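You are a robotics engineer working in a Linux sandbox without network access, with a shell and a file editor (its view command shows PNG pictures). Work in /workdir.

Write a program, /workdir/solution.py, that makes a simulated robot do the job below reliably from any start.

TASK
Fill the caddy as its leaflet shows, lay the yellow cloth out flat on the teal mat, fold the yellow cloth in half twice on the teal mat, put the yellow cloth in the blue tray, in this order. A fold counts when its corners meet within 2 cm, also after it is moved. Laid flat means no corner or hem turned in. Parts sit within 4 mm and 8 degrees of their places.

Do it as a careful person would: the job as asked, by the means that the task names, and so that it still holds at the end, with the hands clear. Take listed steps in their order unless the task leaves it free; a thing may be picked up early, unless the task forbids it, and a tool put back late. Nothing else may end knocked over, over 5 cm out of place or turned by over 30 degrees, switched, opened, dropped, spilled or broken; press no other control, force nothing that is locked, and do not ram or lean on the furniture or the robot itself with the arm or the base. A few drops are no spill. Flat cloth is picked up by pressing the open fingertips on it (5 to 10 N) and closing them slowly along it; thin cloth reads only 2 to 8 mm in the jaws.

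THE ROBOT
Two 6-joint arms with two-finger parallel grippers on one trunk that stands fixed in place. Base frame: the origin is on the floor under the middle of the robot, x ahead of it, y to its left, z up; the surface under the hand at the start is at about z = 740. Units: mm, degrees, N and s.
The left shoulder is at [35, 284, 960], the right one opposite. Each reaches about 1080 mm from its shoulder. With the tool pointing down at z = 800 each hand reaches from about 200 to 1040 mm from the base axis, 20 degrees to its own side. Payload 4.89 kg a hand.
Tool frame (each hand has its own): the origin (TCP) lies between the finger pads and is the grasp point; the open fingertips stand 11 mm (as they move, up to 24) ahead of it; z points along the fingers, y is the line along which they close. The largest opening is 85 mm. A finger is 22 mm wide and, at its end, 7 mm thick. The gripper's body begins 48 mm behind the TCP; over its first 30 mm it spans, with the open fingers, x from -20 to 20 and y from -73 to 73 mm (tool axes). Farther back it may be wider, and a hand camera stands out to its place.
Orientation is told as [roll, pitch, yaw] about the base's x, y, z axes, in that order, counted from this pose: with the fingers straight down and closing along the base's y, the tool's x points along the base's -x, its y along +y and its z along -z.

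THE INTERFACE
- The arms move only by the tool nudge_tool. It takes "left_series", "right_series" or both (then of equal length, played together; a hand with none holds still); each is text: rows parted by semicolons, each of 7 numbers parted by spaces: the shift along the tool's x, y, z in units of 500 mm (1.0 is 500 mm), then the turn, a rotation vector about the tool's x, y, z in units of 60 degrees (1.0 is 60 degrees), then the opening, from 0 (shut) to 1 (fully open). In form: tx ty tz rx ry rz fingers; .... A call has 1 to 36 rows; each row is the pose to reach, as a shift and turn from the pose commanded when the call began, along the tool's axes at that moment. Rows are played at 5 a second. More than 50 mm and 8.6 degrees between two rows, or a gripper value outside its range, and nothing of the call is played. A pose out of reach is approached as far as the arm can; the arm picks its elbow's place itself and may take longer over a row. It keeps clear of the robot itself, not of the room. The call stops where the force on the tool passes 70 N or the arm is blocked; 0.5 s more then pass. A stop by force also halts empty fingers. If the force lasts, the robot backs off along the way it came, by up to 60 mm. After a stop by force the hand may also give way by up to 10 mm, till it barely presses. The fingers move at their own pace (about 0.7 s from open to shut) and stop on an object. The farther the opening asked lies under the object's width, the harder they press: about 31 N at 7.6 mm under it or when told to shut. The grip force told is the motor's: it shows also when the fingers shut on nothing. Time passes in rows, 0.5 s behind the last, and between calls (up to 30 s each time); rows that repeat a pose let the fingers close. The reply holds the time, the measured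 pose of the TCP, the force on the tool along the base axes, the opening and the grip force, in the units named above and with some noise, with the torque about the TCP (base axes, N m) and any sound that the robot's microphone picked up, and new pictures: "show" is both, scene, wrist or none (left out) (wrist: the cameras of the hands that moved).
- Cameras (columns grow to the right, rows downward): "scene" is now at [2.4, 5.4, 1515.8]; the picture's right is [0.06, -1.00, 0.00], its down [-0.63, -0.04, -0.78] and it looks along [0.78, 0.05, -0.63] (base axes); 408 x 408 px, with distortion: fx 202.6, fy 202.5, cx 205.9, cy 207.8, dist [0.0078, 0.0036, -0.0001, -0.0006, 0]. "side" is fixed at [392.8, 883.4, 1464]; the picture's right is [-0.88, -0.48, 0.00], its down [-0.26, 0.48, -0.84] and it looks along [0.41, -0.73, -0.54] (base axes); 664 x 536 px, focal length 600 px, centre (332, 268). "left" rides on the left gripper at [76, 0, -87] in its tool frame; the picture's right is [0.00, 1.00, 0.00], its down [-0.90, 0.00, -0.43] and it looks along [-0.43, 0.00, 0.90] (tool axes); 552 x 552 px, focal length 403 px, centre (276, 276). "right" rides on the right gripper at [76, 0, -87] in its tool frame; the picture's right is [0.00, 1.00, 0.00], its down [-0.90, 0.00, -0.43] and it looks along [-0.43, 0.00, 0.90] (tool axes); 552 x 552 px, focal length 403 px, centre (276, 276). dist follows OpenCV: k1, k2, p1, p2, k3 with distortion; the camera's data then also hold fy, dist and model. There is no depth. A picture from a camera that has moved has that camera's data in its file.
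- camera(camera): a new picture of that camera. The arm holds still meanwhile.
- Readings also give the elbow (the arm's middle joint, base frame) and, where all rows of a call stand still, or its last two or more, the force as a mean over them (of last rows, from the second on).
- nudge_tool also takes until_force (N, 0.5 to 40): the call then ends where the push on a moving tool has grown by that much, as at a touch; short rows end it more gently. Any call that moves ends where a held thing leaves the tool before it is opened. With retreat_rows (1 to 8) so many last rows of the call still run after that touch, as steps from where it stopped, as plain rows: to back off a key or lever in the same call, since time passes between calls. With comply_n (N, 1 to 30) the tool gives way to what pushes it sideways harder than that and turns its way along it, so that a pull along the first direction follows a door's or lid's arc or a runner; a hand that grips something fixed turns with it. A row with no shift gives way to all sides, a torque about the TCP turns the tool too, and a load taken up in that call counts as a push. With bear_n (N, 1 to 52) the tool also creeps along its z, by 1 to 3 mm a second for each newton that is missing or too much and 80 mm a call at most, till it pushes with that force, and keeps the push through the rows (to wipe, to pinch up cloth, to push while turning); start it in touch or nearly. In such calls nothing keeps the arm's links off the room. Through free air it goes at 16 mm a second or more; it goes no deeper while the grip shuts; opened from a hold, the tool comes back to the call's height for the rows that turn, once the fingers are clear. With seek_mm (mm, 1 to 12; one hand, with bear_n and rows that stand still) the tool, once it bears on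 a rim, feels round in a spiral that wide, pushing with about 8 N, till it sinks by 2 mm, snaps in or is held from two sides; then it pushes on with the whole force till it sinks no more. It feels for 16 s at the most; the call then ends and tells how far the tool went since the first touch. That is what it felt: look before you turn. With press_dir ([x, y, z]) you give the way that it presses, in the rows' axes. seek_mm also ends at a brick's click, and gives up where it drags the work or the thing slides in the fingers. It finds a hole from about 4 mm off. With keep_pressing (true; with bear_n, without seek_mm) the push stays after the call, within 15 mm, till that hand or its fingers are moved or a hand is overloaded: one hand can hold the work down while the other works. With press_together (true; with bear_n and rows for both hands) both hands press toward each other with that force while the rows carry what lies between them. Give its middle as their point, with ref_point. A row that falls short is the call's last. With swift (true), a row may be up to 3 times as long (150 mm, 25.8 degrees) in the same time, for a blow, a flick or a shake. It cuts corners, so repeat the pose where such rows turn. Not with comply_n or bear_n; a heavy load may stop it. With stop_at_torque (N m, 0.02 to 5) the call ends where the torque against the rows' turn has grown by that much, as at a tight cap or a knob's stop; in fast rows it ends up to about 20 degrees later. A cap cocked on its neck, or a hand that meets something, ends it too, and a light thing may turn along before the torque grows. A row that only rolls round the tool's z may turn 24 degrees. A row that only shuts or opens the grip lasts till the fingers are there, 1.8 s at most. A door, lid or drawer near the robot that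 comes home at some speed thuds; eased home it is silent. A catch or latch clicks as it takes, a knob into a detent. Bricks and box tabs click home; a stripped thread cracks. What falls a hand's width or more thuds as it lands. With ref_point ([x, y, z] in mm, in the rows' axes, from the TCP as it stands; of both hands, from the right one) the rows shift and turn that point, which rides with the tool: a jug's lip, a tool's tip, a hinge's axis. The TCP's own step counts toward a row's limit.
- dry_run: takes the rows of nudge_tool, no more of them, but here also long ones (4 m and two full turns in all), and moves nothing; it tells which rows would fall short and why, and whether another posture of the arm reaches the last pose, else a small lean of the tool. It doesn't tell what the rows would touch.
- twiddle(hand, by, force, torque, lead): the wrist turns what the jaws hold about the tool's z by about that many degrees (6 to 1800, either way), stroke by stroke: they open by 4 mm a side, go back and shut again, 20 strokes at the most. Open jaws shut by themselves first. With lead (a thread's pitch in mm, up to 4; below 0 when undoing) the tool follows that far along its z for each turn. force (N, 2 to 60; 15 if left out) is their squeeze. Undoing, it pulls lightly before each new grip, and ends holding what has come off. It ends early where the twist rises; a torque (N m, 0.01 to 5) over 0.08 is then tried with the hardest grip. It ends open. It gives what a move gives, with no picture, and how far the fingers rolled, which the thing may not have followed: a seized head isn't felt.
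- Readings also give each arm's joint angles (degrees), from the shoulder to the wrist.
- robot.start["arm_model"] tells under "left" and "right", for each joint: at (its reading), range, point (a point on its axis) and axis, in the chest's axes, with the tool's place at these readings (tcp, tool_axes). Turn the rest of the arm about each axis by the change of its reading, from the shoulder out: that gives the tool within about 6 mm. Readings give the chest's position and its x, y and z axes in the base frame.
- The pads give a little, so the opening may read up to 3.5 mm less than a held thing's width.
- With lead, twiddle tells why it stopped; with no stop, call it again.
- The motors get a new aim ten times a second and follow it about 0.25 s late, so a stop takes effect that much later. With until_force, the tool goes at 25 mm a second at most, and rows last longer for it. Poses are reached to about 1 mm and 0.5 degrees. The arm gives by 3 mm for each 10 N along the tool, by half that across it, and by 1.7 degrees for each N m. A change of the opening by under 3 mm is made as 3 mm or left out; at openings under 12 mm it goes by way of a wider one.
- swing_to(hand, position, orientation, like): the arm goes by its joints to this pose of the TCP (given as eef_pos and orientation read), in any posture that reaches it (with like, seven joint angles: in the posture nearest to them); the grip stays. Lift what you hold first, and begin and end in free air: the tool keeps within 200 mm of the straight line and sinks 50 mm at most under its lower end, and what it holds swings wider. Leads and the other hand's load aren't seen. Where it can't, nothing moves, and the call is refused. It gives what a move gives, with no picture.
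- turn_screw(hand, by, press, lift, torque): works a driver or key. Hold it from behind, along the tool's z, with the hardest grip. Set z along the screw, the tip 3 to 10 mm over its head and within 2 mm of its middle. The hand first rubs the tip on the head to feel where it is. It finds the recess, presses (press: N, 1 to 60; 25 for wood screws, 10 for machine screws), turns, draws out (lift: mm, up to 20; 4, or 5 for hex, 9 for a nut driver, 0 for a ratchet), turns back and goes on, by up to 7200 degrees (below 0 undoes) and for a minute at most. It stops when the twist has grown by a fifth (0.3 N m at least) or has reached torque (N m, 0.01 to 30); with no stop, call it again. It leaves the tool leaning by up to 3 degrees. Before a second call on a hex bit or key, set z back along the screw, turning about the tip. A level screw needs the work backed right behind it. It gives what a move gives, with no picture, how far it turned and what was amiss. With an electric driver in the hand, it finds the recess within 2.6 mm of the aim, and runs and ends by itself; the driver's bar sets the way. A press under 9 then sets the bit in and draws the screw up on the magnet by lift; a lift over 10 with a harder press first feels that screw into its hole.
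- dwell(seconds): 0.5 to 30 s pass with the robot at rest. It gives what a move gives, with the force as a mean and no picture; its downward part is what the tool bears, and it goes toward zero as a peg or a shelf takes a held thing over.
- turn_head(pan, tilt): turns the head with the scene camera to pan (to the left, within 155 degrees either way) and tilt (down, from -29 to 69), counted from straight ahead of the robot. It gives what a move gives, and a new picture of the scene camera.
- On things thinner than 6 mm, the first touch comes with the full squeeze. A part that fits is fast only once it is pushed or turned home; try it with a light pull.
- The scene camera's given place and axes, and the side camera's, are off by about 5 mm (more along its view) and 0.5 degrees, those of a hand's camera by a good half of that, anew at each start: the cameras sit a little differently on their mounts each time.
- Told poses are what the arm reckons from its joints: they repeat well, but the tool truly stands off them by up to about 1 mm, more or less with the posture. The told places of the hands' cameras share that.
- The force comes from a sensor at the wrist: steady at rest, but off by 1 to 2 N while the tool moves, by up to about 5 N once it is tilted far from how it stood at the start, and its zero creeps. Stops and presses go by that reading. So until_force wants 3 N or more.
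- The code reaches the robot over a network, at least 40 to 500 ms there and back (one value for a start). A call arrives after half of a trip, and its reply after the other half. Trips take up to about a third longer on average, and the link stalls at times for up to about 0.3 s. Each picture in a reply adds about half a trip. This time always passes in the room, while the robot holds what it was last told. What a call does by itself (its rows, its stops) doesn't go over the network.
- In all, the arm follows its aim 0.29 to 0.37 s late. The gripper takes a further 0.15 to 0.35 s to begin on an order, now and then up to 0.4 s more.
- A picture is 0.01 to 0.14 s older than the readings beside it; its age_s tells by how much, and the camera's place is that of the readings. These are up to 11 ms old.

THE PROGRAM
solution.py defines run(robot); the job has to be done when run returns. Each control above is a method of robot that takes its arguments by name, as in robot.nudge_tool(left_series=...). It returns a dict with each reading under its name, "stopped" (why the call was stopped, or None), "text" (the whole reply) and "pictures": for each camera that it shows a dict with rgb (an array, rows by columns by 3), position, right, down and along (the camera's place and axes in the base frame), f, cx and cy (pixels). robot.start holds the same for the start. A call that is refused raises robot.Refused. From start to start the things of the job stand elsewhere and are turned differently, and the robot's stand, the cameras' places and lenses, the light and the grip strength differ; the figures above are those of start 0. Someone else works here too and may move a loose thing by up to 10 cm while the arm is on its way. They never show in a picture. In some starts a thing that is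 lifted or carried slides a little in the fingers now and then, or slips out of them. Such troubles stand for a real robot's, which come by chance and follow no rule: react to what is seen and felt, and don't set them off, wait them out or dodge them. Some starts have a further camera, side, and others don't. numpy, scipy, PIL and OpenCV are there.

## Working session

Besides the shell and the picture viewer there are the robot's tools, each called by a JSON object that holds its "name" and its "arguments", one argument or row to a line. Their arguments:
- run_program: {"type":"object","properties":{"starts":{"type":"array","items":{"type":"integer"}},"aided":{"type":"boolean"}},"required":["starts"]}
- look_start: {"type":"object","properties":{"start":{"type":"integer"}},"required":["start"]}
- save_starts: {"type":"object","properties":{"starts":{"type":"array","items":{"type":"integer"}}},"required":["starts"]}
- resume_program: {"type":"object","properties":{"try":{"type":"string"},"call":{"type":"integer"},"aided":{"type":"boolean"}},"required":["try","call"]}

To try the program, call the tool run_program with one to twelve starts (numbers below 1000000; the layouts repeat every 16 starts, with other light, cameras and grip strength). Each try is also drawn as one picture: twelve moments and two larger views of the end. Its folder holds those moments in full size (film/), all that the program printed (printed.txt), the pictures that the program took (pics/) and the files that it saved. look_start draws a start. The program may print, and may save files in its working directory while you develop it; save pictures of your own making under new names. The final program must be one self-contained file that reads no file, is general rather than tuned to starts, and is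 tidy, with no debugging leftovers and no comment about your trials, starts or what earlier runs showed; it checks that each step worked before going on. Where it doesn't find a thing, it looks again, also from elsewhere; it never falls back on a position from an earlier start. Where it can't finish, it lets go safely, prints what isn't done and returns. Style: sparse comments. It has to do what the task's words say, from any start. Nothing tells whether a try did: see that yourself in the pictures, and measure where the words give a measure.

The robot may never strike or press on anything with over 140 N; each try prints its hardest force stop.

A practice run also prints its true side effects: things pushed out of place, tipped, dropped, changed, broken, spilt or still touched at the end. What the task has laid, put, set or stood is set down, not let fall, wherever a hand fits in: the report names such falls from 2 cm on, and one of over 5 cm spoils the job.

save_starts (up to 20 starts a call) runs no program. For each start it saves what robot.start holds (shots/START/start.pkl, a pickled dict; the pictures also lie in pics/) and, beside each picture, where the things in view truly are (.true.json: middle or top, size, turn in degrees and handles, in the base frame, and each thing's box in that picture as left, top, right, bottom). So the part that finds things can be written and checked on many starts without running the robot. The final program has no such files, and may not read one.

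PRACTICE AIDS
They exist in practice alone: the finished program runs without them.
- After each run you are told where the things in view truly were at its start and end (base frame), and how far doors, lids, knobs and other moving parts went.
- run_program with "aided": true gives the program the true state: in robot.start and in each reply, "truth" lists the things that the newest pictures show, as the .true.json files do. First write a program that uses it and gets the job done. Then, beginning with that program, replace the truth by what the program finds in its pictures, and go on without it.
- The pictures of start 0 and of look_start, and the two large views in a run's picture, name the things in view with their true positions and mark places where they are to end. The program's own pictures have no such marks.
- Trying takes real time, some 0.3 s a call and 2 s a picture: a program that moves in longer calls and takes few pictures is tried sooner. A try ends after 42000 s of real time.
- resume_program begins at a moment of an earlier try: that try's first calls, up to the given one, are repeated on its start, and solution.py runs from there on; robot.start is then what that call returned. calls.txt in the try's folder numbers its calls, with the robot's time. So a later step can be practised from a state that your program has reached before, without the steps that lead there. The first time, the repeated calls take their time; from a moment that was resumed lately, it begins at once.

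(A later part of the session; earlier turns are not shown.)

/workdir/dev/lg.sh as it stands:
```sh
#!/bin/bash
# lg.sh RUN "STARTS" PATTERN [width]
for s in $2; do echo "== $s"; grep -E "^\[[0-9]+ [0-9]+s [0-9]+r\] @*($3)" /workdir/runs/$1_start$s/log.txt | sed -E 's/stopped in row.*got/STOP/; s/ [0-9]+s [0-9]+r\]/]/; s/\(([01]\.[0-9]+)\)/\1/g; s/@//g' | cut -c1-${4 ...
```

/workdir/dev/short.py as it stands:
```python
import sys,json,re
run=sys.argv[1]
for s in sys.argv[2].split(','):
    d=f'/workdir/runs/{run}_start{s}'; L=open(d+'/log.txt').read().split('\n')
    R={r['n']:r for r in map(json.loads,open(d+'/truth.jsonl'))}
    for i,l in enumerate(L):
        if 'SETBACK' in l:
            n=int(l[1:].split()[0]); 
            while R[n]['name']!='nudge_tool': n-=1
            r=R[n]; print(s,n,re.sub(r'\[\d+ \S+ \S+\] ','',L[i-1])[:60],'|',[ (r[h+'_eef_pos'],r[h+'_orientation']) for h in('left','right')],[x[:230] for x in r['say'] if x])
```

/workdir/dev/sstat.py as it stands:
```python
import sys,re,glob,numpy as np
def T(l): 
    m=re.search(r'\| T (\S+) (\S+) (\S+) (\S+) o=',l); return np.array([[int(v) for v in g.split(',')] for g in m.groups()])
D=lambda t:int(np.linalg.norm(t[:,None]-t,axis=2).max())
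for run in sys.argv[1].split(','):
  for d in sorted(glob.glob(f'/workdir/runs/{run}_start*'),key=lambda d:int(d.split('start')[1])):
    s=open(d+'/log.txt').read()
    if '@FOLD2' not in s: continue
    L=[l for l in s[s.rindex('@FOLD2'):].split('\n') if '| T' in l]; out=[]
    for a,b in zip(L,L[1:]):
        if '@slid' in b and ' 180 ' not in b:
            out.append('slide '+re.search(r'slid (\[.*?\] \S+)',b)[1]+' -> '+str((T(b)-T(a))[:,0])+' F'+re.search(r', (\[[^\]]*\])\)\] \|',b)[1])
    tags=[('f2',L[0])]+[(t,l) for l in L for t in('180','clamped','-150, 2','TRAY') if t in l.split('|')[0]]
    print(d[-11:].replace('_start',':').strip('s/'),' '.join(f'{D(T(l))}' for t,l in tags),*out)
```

View /workdir/out/m.png

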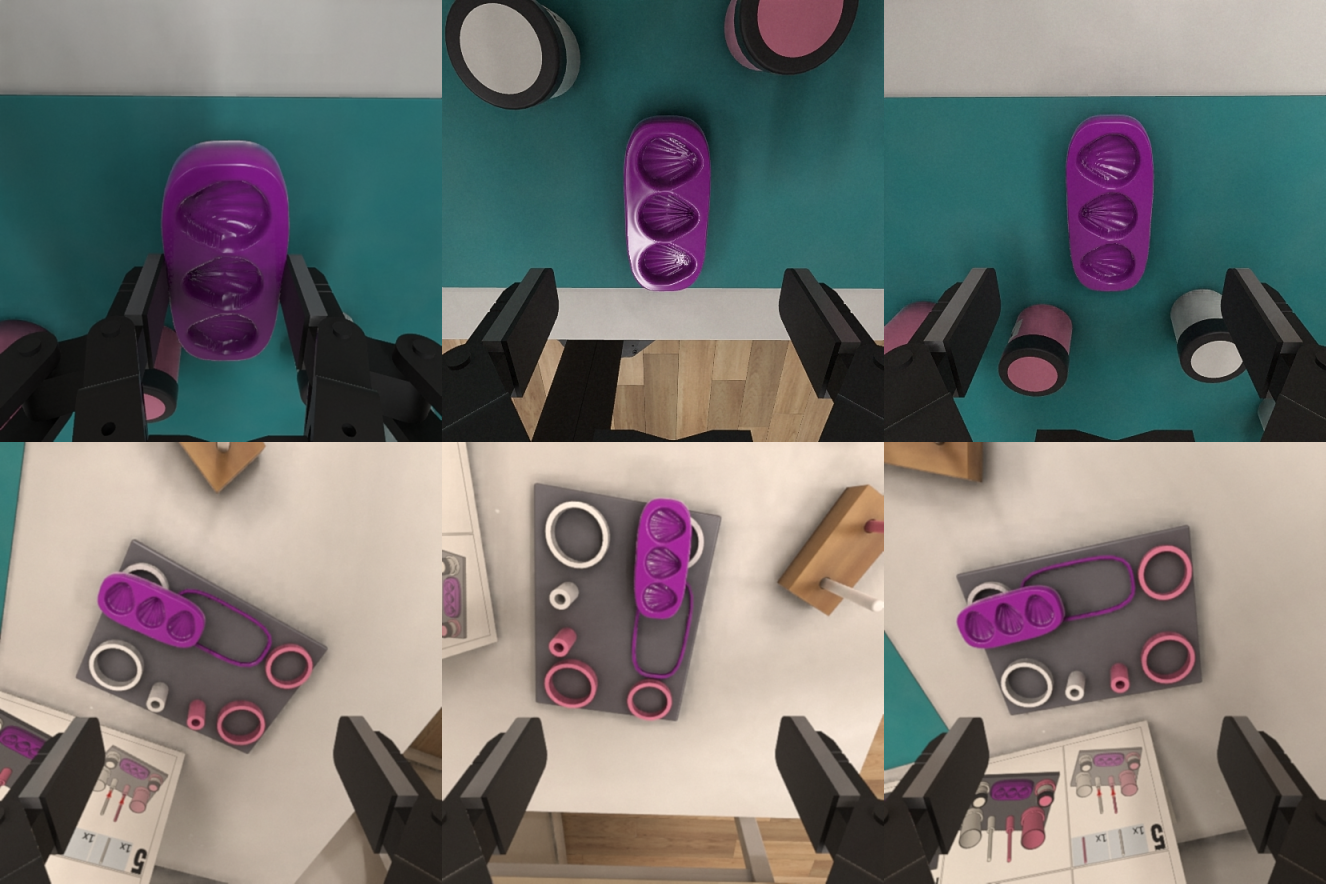

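```bash
cd /workdir && python3 dev/sstat.py 042; python3 dev/fstat.py 042 | grep F2 | cut -c1-7,55-; for s in 29 19; do echo == $s; tac runs/042_start$s/log.txt | sed -n '/layers have shifted/,/@FOLD2/p' | tac | grep -v "scooped\|find\|tray\|SETB\|swept (-8\|swept (-90" | sed -E 's/ [0-9]+s [0-9]+r\]/]/; s/@//g' | cut -c1-200; done;  dev/lg.sh 042 "28" 'SETBACK row' >/dev/null; grep -B3 "row 2 steps" runs/042_start28/log.txt | cut -c1-200; python3 dev/short.py 042 29,30,26 | grep -v "slipped" | sed 's/\.[0-9]\b//g' | grep "reach" | cut -c1-420
```

```text
042:17 8 8 slide [-93.7 1.8] 2.48 -> [-87 -88 -87 -90] F[1.1, 0.1, 5.7]
042:18 8 8 9 23 6 slide [-92.6 1.2] 1.65 -> [-89 -89 -89 -91] F[1.1, -0.4, 6.1]
042:19 17 17 14 69 54 255 292 slide [-82.8 -1.5] -2.15 -> [-81 -81 -82 -82] F[1.3, -0.7, 4.7] slide [-144.2 0 ] 0.0 -> [-120 -123 -144 -144] F[1.6, 0.1, 6.8] slide [-105 0] 0.0 -> [-103  -99  -94  -95] F[1.5, -0.5, 5.5]
042:21 6 5 7 29 8 slide [-88.8 4.7] 6.52 -> [-81 -80 -81 -81] F[1 , 0.4, 5.6]
042:23 7 6 6 32 7 slide [-93.2 2.9] 4.12 -> [-89 -87 -88 -88] F[0.7, -0.1, 3.7]
042:26 7 7 9 29 8 273 364 379 353 418 356 386 407 309 396 408 408 417 371 380 slide [-90.3 4.6] 6.46 -> [-82 -79 -79 -83] F[1.2, -0.2, 3.7] slide [-46.3 0 ] 0.0 -> [-21 -25 -44 -20] F[2.1, -0.1, 5.6] slide [-53.3 0 ] 0.0 -> [-55 -43 -51 -43] F[1.6, 0.3, 6.3] slide [-91.2 0 ] 0.0 -> [-88 -87  32 -79] F[1.2, 0.5, 5.3] slide [-55.2 0 ] 0.0 -> [-51 -31 -52 -51] F[2.2, 0.6, 7.2] slide [-55.6 0 ] 0.0 -> [-59 -55 -52 -55] F[1.7, -0.2, 5.9] slide [-55.5 0 ] 0.0 -> [-55 -53 -56 -54] F[1.3, 0.2, 6.2] slide [-99.1 0 ] 0.0 -> [ -88 -100  -47  -98] F[1.2, 0.7, 3.5] slide [-60.4 0 ] 0.0 -> [-55 -51 -59 -51] F[1.6, -0.6, 6.9] slide [-71.3 0 ] 0.0 -> [-60 -70 -69 -69] F[1.9, -0.5, 5.6] slide [-72.4 0 ] 0.0 -> [-75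 -72 -72 -69] F[2.1, -0.5, 6.3] slide [-113.1 0 ] 0.0 -> [-107 -113  -66 -112] F[2 , -0.1, 5.7] slide [-57.8 0 ] 0.0 -> [-52 -39 -51 -38] F[1.2, 0.7, 5.8] slide [-58.2 0 ] 0.0 -> [-62 -48 -58 -46] F[1.5, -0.3, 5.7] slide [-69.7 0 ] 0.0 -> [ -8 -74 -68 -74] F[2.1, -0.1, 6.3] slide [-64.5 0 ] 0.0 -> [-64 -64 -64 -61] F[1.3, 0.1, 5.5] slide [-109.5 0 ] 0.0 -> [-105 -104  -67 -102] F[1.1, 0 , 5.6] slide [-36.8 0 ] 0.0 -> [-34 -20 -35 -20] F[1.6, -0.7, 5.8] slide [-58.6 0 ] 0.0 -> [-56 -60 -58 -60] F[1.9, 0.1, 6.8] slide [-57.4 0 ] 0.0 -> [-51 -53 -58 -57] F[1.9, -1 , 6.9]
042:28 18 18 18 52 17 slide [-97.6 -1.7] -2.43 -> [-99 -97 -97 -97] F[1.4, 0 , 3.4]
042:29 9 9 32 46 40 244 386 333 379 419 354 292 slide [-88.3 -0.1] -0.14 -> [-76 -87 -72 -73] F[1.8, -0.7, 5.6] slide [-130.2 0 ] 0.0 -> [ -96 -114 -127  -78] F[1.8, 0.5, 7.3] slide [-62.1 0 ] 0.0 -> [-64 -37 -58 -58] F[1.1, -0.5, 6.2] slide [-62.3 0 ] 0.0 -> [-59 -62 -20 -61] F[1.4, 0 , 5.4] slide [-62.3 0 ] 0.0 -> [-63 -54 -57 -65] F[2.1, 0.9, 6.8] slide [-121.2 0 ] 0.0 -> [ -46 -117 -117 -116] F[1.6, -0.6, 6.5] slide [-17.5 0 ] 0.0 -> [-16  -8 -15  -9] F[1.8, -0.1, 6.6] slide [-56.1 0 ] 0.0 -> [-54 -58 -53 -58] F[1.4, 0.3, 5.7]
042:30 9 8 10 24 8 319 301 346 375 370 384 337 413 414 393 378 370 311 320 slide [-88.3 -1.9] -2.59 -> [-86 -86 -83 -90] F[1.5, 0.7, 4.8] slide [-121.1 0 ] 0.0 -> [-103 -111 -116  -98] F[1.1, 0.3, 5.8] slide [-55.2 0 ] 0.0 -> [-52 -54 -59 -40] F[1.5, 0.1, 6.7] slide [-167.1 0 ] 0.0 -> [-159 -129  -62 -128] F[2.6, 0.7, 8 ] slide [-32.4 0 ] 0.0 -> [-32 -25 -31 -25] F[2.1, 0.7, 8.6] slide [-71.6 0 ] 0.0 -> [-61 -72 -69 -71] F[1.4, 0.3, 4.6] slide [-70.4 0 ] 0.0 -> [-79 -67 -48 -67] F[2.1, 0.1, 6.3] slide [-27.1 0 ] 0.0 -> [-22 -26 -23 -28] F[3.3, -0.2, 7.4] slide [-51.6 0 ] 0.0 -> [-48 -48  -2  13] F[2.2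, -0.2, 5.5] slide [-54.4 0 ] 0.0 -> [-54 -55  -2 -41] F[2 , -0.1, 5.3] slide [-72.7 0.3] 0.36 -> [-69 -71 -72 -64] F[0.9, -0.1, 4.1] slide [-5 -1.4] -1.92 -> [-9 -2 -6  6] F[1.8, 0.3, 6.5] slide [-20.8 0.1] 0.15 -> [-18 -21   2   0] F[1.9, 0.2, 5.1] slide [-18 0.3] 0.47 -> [-18 -19  -4  -6] F[1.9, 0.4, 5.2] slide [-22.8 -0.1] -0.14 -> [-23 -21 -10  -4] F[1.9, -0.4, 6 ] slide [9.2 -0.3] -0.34 -> [3 0 1 2] F[-1.3, 0.6, 7.3] slide [-29.3 0 ] 0.0 -> [-15 -32 -20 -26] F[2.8, 0.1, 7.9] slide [-56.3 0 ] 0.0 -> [-59 -30 -61 -54] F[1.6, 0.1, 5.1] slide [-53.3 0 ] 0.0 -> [-51   0  -4 -54] F[0.9, 0.3, 3.3]
042:31 7 7 8 8 9 30 12 slide [-94.9 2.8] 3.92 -> [-88 -87 -87 -89] F[1.6, 1.5, 3.9]
042:17 330] | lowmove   0,  0   0,  0 | placed   6,  1   7,  2 | end   3,  3   0,  5 | lo-lo  -2,  6   0,  5
042:17 331] | lowmove  -1,  0   0,  0 | placed   7,  3   6,  5 | end   4,  3  -2,  5 | lo-lo  -1,  0   3,  2
042:18 326] | lowmove   0,  0   0,  0 | placed   7,  5  12,  6 | end   4,  3   8,  6 | lo-lo   2,  1   2,  1
042:18 327] | lowmove   0,  0  -1,  0 | placed   7,  4  11,  2 | end   5,  3   6,  3 | lo-lo   1,  1   1,  1
042:19 324] | lowmove   0,  0   0,  0 | placed   2,  3  13,  5 | end   0,  5   9,  9 | lo-lo   4,  7   6,  6
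042:19 327] | lowmove   0,  0   0,  0 | placed   3, -1  10, -4 | end -17, -3  -8, -4 | lo-lo   2,  6   5,  4
042:21 332] | lowmove   0,  0  -1,  0 | placed   7,  2   8,  1 | end   3,  3   2,  2 | lo-lo   0,  1   0,  0
042:21 333] | lowmove  -1,  0  -1,  0 | placed   0,  1   8,  0 | end  -5,  3   0,  4 | lo-lo   2, -1   4,  2
042:23 332] | lowmove  -1,  0   0,  0 | placed   9,  1   5,  4 | end   0,  2   1,  6 | lo-lo  -1,  4  -1,  3
042:23 330] | lowmove  -1,  0   0,  0 | placed  -1,  1   8,  2 | end  -4,  2   0,  3 | lo-lo   4,  5   7,  4
042:26 332] | lowmove   0,  0   0,  0 | placed   3,  2   8,  3 | end  -3,  4   4,  6 | lo-lo   4,  0   3,  1
042:28 331] | lowmove  -2,  0  -3,  0 | placed   5,  3   9,  7 | end   0,  4   2,  8 | lo-lo   0,  4   1,  4
042:28 336] | lowmove   0,  1  -1,  1 | placed   1, -4   1,-14 | end  -5, -5  -6,-12 | lo-lo   2,  5   1,  4
042:29 326] | lowmove  -1,  1  -1,  0 | placed   5,  1   6,  1 | end  -2,  1   4,  2 | lo-lo  -2, -1  -3,  0
042:30 330] | lowmove  -8, -2  -8, -1 | placed   2,  1  11,  7 | end  -4,  2   6,  7 | lo-lo   4,  8   7,  5
042:31 329] | lowmove  -2,  1  -2,  1 | placed   7,  3   9,  5 | end   1,  3   8,  6 | lo-lo   0,  4   1,  4
042:31 332] | lowmove   0,  1  -1,  1 | placed   5,  1   6, -1 | end  -3,  0   3,  0 | lo-lo  -3,  1  -2,  1
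== 29
[540] FOLD2 | T -183,51,5 -174,51,6 -181,50,3 -178,49,4 o=0.26 d=9,8,3,5,3,5
[545] pressed [(3.0, [1.1, -0.5, 6.2])] | 
[547] slid [0 0] 180 None [([-103 , -20.2, -5.3], [0.1, -0.6, 6.6])] | T -26,-92,5 -35,-92,6 -28,-92,3 -30,-91,4 o=0.27 d=9,8,2,4,3,5
[551] hem [-63.6] [[-175, 54], [-175, -92]] | T -26,-93,5 -35,-92,6 -28,-92,3 -30,-91,4 o=0.27 d=9,8,2,5,3,5
[554] pressed [(3.0, [-1.5, -0.5, 6.1])] | 
[555] slid [-88.3 -0.1] -0.14 None [([-222.1, -18.3, -7.4], [1.8, -0.7, 5.6])] | T -102,-81,7 -122,-88,6 -100,-77,5 -103,-77,5 o=0.26 d=21,25,3,5,5,22
[559] hem [17] [[-269, 46], [-248, -95]] | T -102,-81,6 -121,-88,6 -100,-77,5 -103,-77,5 o=0.26 d=20,24,3,4,5,21
[561] under [[-243.5, -21 ]] | T -102,-81,6 -121,-88,6 -100,-77,5 -103,-77,5 o=0.26 d=20,24,3,4,5,21
[565] clamped [2.1] | T -103,-80,6 -131,-90,5 -101,-78,4 -104,-77,5 o=0.27 d=30,32,3,3,3,30
[569] swept (-150, 208.5, 10) [(2.1, [1, -335, 213])] | T 11,-399,57 8,-416,95 -5,-392,60 1,-391,56 o=0.08 d=42,44,7,13,18,47
[572] swept (-215, 130.5, 10) [(2.1, [67, -335, 135])] | T 79,-401,1 68,-413,16 63,-395,1 70,-392,1 o=0.08 d=22,24,8,13,17,26
[574] swept (0, 12, 40) [(2.1, [-149, -335, 17])] | T -1,-403,6 -36,-417,7 -7,-400,5 -2,-395,5 o=0.27 d=38,34,7,8,7,41
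[581] TRAY [158.7 156.3] | T -1,-403,6 -35,-418,7 -7,-400,5 -2,-395,5 o=0.28 d=37,33,7,8,7,40
== 19
[937] FOLD2 | T -177,30,3 -181,35,3 -164,38,3 -169,34,3 o=0.27 d=6,17,6,9,15,12
[942] pressed [(3.0, [0.2, 0 , 5.6])] | 
[944] slid [0 0] 180 None [([-103.6, -34 , -5.4], [0.3, 0.6, 6 ])] | T -29,-99,3 -26,-104,3 -43,-107,3 -39,-104,3 o=0.27 d=6,17,5,11,16,13
[948] hem [-60.2] [[-184, 34], [-178, -115]] | T -29,-100,3 -26,-105,3 -43,-107,3 -39,-104,3 o=0.27 d=6,17,5,11,16,13
[951] pressed [(3.0, [-1.2, -1.1, 6 ])] | 
[952] slid [-82.8 -1.5] -2.15 None [([-221.3, -40.8, -7.5], [1.3, -0.7, 4.7])] | T -110,-104,3 -107,-109,3 -125,-112,3 -121,-109,4 o=0.27 d=6,18,5,12,17,14
[956] hem [20.1] [[-263, 32], [-258, -116]] | T -109,-104,3 -106,-109,3 -125,-112,3 -121,-109,3 o=0.27 d=6,19,5,13,18,15
[958] under [[-243.5, -41.8]] | T -109,-104,3 -106,-109,3 -125,-112,3 -121,-109,3 o=0.27 d=6,19,5,13,18,15
[962] clamped [2.0] | T -117,-106,5 -130,-112,5 -127,-112,3 -123,-109,4 o=0.25 d=14,4,5,7,12,8
[966] swept (-150, 208.5, 10) [(1.7, [3, -335, 212])] | T 24,-401,50 18,-374,59 -32,-405,91 -6,-408,81 o=0.09 d=29,67,28,44,70,47
[969] swept (-215, 130.5, 10) [(1.7, [67, -336, 135])] | T 75,-404,1 84,-376,1 30,-409,17 45,-407,7 o=0.11 d=29,65,18,31,48,50
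[971] swept (0, 12, 40) [(1.7, [-149, -336, 17])] | T 17,-398,5 0,-372,6 -33,-416,5 -15,-402,5 o=0.28 d=31,55,23,32,53,34
[980] TRAY [145.1 169.4] | T 17,-398,5 1,-373,6 -33,-416,5 -14,-402,5 o=0.28 d=30,55,24,31,53,33
[451 916s 2590r] @trailed 0.32 218.20 False | T 7,132,25 -13,28,13 1,8,15 42,-20,8 o=0.17 d=107,24,50,156,125,73
[452 918s 2606r] @@swept (-20, 15, 0) [(2.7, [94, 79, 20])] | T 3,133,17 -10,42,11 4,27,21 46,-20,6 o=0.22 d=92,23,64,158,106,83
[458 928s 2624r] @tip 217.0 | T 1,138,21 -10,41,11 3,27,21 45,-21,3 o=0.24 d=98,22,66,165,111,83
[459 937s 2630r] @@SETBACK row 2 steps farther than a row can; nothing moved | T 1,138,21 -10,41,11 3,27,21 45,-21,3 o=0.24 d=98,22,66,165,111,83
29 186 swept ((24.25), (95.16), -15) [(1, [100, 95, 100])] |  | [([922, 200, 862], [-2, -11, -89]), ([605, 164, 854], [-2, -19, 8])] ['right hand out of reach, approached as far as the arm can: row 18 (row 18: the arm would meet the other arm; short by 10 mm and 3 degrees)']
30 443 swept ((36.75), (91.93), -15) [(1, [87, 81, 97])] |  | [([910, 285, 860], [-8, -9, -88]), ([609, 190, 860], [-3, -19, 12])] ['right hand out of reach, approached as far as the arm can: row 17 (row 17: the arm would meet the other arm; short by 6 mm and 2 degrees)']
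30 556 swept ((53.37), (92.88), -15) [(1, [71, 80, 98])] |  | [([895, 285, 861], [-11, -10, -87]), ([591, 188, 896], [-8, -14, 31])] ['right hand out of reach, approached as far as the arm can: row 13 (row 13: the arm would meet the other arm; short by 10 mm and 4 degrees)']
26 734 @tip -34.43 | T 71,111,128 -75,-21,4 -280,154,11 -78,-24,3 o | [([887, 116, 862], [-6, -11, -88]), ([586, 158, 794], [0, -22, -0])] ['right hand out of reach, approached as far as the arm can: row 1 (row 1: the arm would meet the other arm; short by 3 mm and 4 degrees)']
```

```bash
cd /workdir && ls && ls src dev && wc -l src/*.py && cat dev/build.sh && cat dev/f_common.py && cat dev/f_all.py
```

```text
__pycache__
dev
out
pics
runs
shots
solution.py
src
start0
dev:
build.sh
cl.py
f_all.py
f_common.py
f_data.py
f_fill.py
f_prim.py
f_twice.py
f_x.py
f_y.py
fstat.py
hovers.py
lg.sh
meas.py
meas2.py
meas3.py
mock.py
odd.py
old
osheet.py
reach.py
sh.py
short.py
show.py
sstat.py
sub.py
t_det.py
t_held.py
t_held2.py
t_held3.py
t_held4.py
t_held5.py
t_m12.py
tab.py
util.py

src:
a_base.py
b_view.py
c_rig.py
d_bench.py
e_caddy.py
f_outline.py
g_fingers.py
h_cloth.py
i_run.py
  133 src/a_base.py
  309 src/b_view.py
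  131 src/c_rig.py
  209 src/d_bench.py
  381 src/e_caddy.py
  109 src/f_outline.py
  200 src/g_fingers.py
  394 src/h_cloth.py
   18 src/i_run.py
 1884 total
#!/bin/bash
# build.sh [footer]  : joins src/*.py and an optional development footer into solution.py
cd /workdir; cat src/[a-z]_*.py $@ > solution.py; python3 -m py_compile solution.py && wc -l solution.py

# ---- development only
import json as _json, traceback as _tb, time as _time, pickle as _pk, re as _re
_LOG = open("log.txt", "w")
_STATE = {"n": 0, "truth": None, "clock": 0, "robot": None, "side": False}
_T0 = _time.time()
np.set_printoptions(suppress=True, linewidth=400, precision=1)
def true(name):
    return next((t for t in _STATE["truth"] or [] if t["name"] == name), None)
def cloth_truth():
    t = true("yellow cloth")
    if not t: return "?"
    c = np.array(t["own_corners"]); d = lambda i, j: round(norm(c[i] - c[j])); m = _STATE.get("mat", np.zeros(6))
    own = np.c_[own_axes(c, m), c[:, 2] - m[2]].round().astype(int)
    return "T " + " ".join(",".join(map(str, p)) for p in own) + f" o={t['lies_open']} d={d(0, 1)},{d(1, 2)},{d(2, 3)},{d(3, 0)},{d(0, 2)},{d(1, 3)}"
class Late(BaseException): pass
def _draw(show, name):
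    m = show.middle; g = np.arange(-230, 230.); mat = _STATE["mat"]
    m = np.clip(m, show.origin + 250, show.origin + 410)
    X, Y = np.meshgrid(m[0] - g, m[1] - g, indexing="ij")
    v = show._views[-1]; im = v.sample(v.rgb, v.project(placed(np.dstack([X, Y, np.full(X.shape, 3.)]), mat))).clip(0, 255).astype(np.uint8)
    px = lambda p: (int(m[1] - p[1] + 230), int(m[0] - p[0] + 230))
    for p, c in zip(show.points[::3], show.cut[::3]): cv2.circle(im, px(p), 0, (255, 0, 255) if c else (0, 0, 0))
    for c in show.corners: cv2.circle(im, px(c.tip), 7, (255, 0, 0), 1); cv2.putText(im, f"{c.merit:.1f}", px(c.tip + (0, -9)), 0, .5, (255, 0, 0), 1)
    t = true("yellow cloth")
    for k, c in enumerate(t["own_corners"] if t else []):
        c = own_axes(c, mat); cv2.drawMarker(im, px(c), (0, 0, 255), cv2.MARKER_CROSS, 8); cv2.putText(im, str(k), px(c + (0, 18)), 0, .5, (0, 0, 255), 1)
    cv2.imwrite(name, im[..., ::-1], [cv2.IMWRITE_JPEG_QUALITY, 90])
def note(*a, show=None, also=None, eyes=()):
    tag = str(a[0]); extra = ""; n = _STATE["n"]
    if tag.startswith("@@") and _STATE["aided"]:
        for cam in list(eyes) or ["side" if _STATE["side"] else "scene"]:
            rgb = _STATE["robot"].camera(camera=cam)["pictures"][cam]["rgb"]
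            cv2.imwrite(f"p_{n:04d}_{cam}.jpg", np.asarray(rgb)[..., ::-1], [cv2.IMWRITE_JPEG_QUALITY, 92])
        extra = cloth_truth()
    elif tag.startswith("@") and not tag.startswith("@@"): extra = cloth_truth()
    line = " ".join(map(str, a))
    if "Traceback" not in line: line = line.replace("\n", " ")
    line = _re.sub(r"np\.float\d+|array|np\.int\d+", "", line); line = _re.sub(r"(\d\.\d\d)\d+", r"\1", line); line = _re.sub(r"(\d)\.(?=[\] ,])", r"\1", line); line = _re.sub(r" +", " ", line).replace("([", "[").replace("])", "]").replace("[ ", "[")
    print(f"[{n} {_STATE['clock']:.0f}s {_time.time()-_T0:.0f}r]", line, "|", extra, file=_LOG, flush=True)
    if show is not None and show.found: _draw(show, f"o_{n:04d}.jpg")
    if also is not None and also.found: _draw(also, f"o_{n:04d}b.jpg")
    if _time.time() - _T0 > _STATE.get("cap", 1e9) or tag in _STATE.get("until", ()):
        _STATE["cap"] = 1e9; _STATE["until"] = (); raise Late()
_init = Outline.__init__
def _keep(self, bench, views, *a):
    self._views = list(views); _init(self, bench, self._views, *a)
Outline.__init__ = _keep
class Spy:
    def __init__(s, r):
        s._r = r; s.start = r.start; s.Refused = r.Refused; s._t = open("truth.jsonl", "w")
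        _STATE.update(truth=r.start.get("truth"), robot=s, side="side" in r.start["pictures"], aided="truth" in r.start)
    def __getattr__(s, name):
        def call(**k):
            r = getattr(s._r, name)(**k); _STATE["n"] += 1
            _STATE["clock"] = r.get("clock", _STATE["clock"])
            rec = {"n": _STATE["n"], "name": name, "opts": {a: b for a, b in k.items() if "series" not in a}, "stopped": r.get("stopped")}
            rec.update({a: b for a, b in r.items() if a.startswith(HANDS) and "joint" not in a and "elbow" not in a})
            if r.get("pictures"):
                rec["cam"] = {c: np.array(p["position"]).tolist() for c, p in r["pictures"].items()}
                if r.get("truth"): _STATE["truth"] = rec["truth"] = r["truth"]
            rec["say"] = [l for l in r.get("text", "").split("\n") if not l.startswith(("left_", "right_", "chest", "head", "clock", "left joints", "right joints", "taken"))]
            print(_json.dumps(rec, default=float), file=s._t, flush=True)
            return r
        return call
def save_state(bench):
    first = bench.rig.robot.start; _STATE['mat'] = bench.mat
    _pk.dump({"start": {k: first[k] for k in ("arm_model", "chest position")}, "gains": bench.rig.gains, "mounts": bench.rig.mounts, "side": _STATE["side"],
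              **{k: getattr(bench, k) for k in ("table", "mat", "caddy", "block", "tray", "edge")}}, open("state.pkl", "wb"))
def resumed(robot, folder, gaps=None):
    """A bench as it stood after the caddy was filled in that run."""
    s = _pk.load(open(f"/workdir/runs/{folder}/state.pkl", "rb"))
    robot.start.setdefault("pictures", {})
    spy = Spy(robot); spy.start = {**robot.start, **s["start"], "pictures": {}}
    bench = Bench(spy); _STATE.update(side=s["side"], aided=True)
    for k in ("table", "mat", "caddy", "block", "tray", "edge"): setattr(bench, k, s[k])
    bench.rig.gains, bench.rig.mounts = s["gains"], s["mounts"]
    for p in bench.parts:
        w = placed(p.seat, bench.caddy); p.where, p.seated = stand(w, w[2], bench.caddy[3]), True
    for h in HANDS:
        if bench.rig.gap(h) < 13: bench.rig.gaps[h] = 0.0
    save_state(bench)
    return bench
_run, _Bench, _fill, _let = run, Bench.__init__, Filler.run, Filler.let_go
def _filled(self, views):
    b = self.bench; note(b.rig.mounts, b.mat, b.caddy, b.tray, b.edge)
    _fill(self, views); save_state(b); note("FILLED")
def _let_go(self):
    note(_tb.format_exc()); _let(self)
Filler.run, Filler.let_go = _filled, _let_go
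def run(robot):
    _STATE["cap"] = CAP
    try:
        _run(Spy(robot)); note("DONE")
    except Late:
        note("LATE")
    except Exception:
        note(_tb.format_exc()); print(_tb.format_exc()[-200:])
CAP = 5200
```

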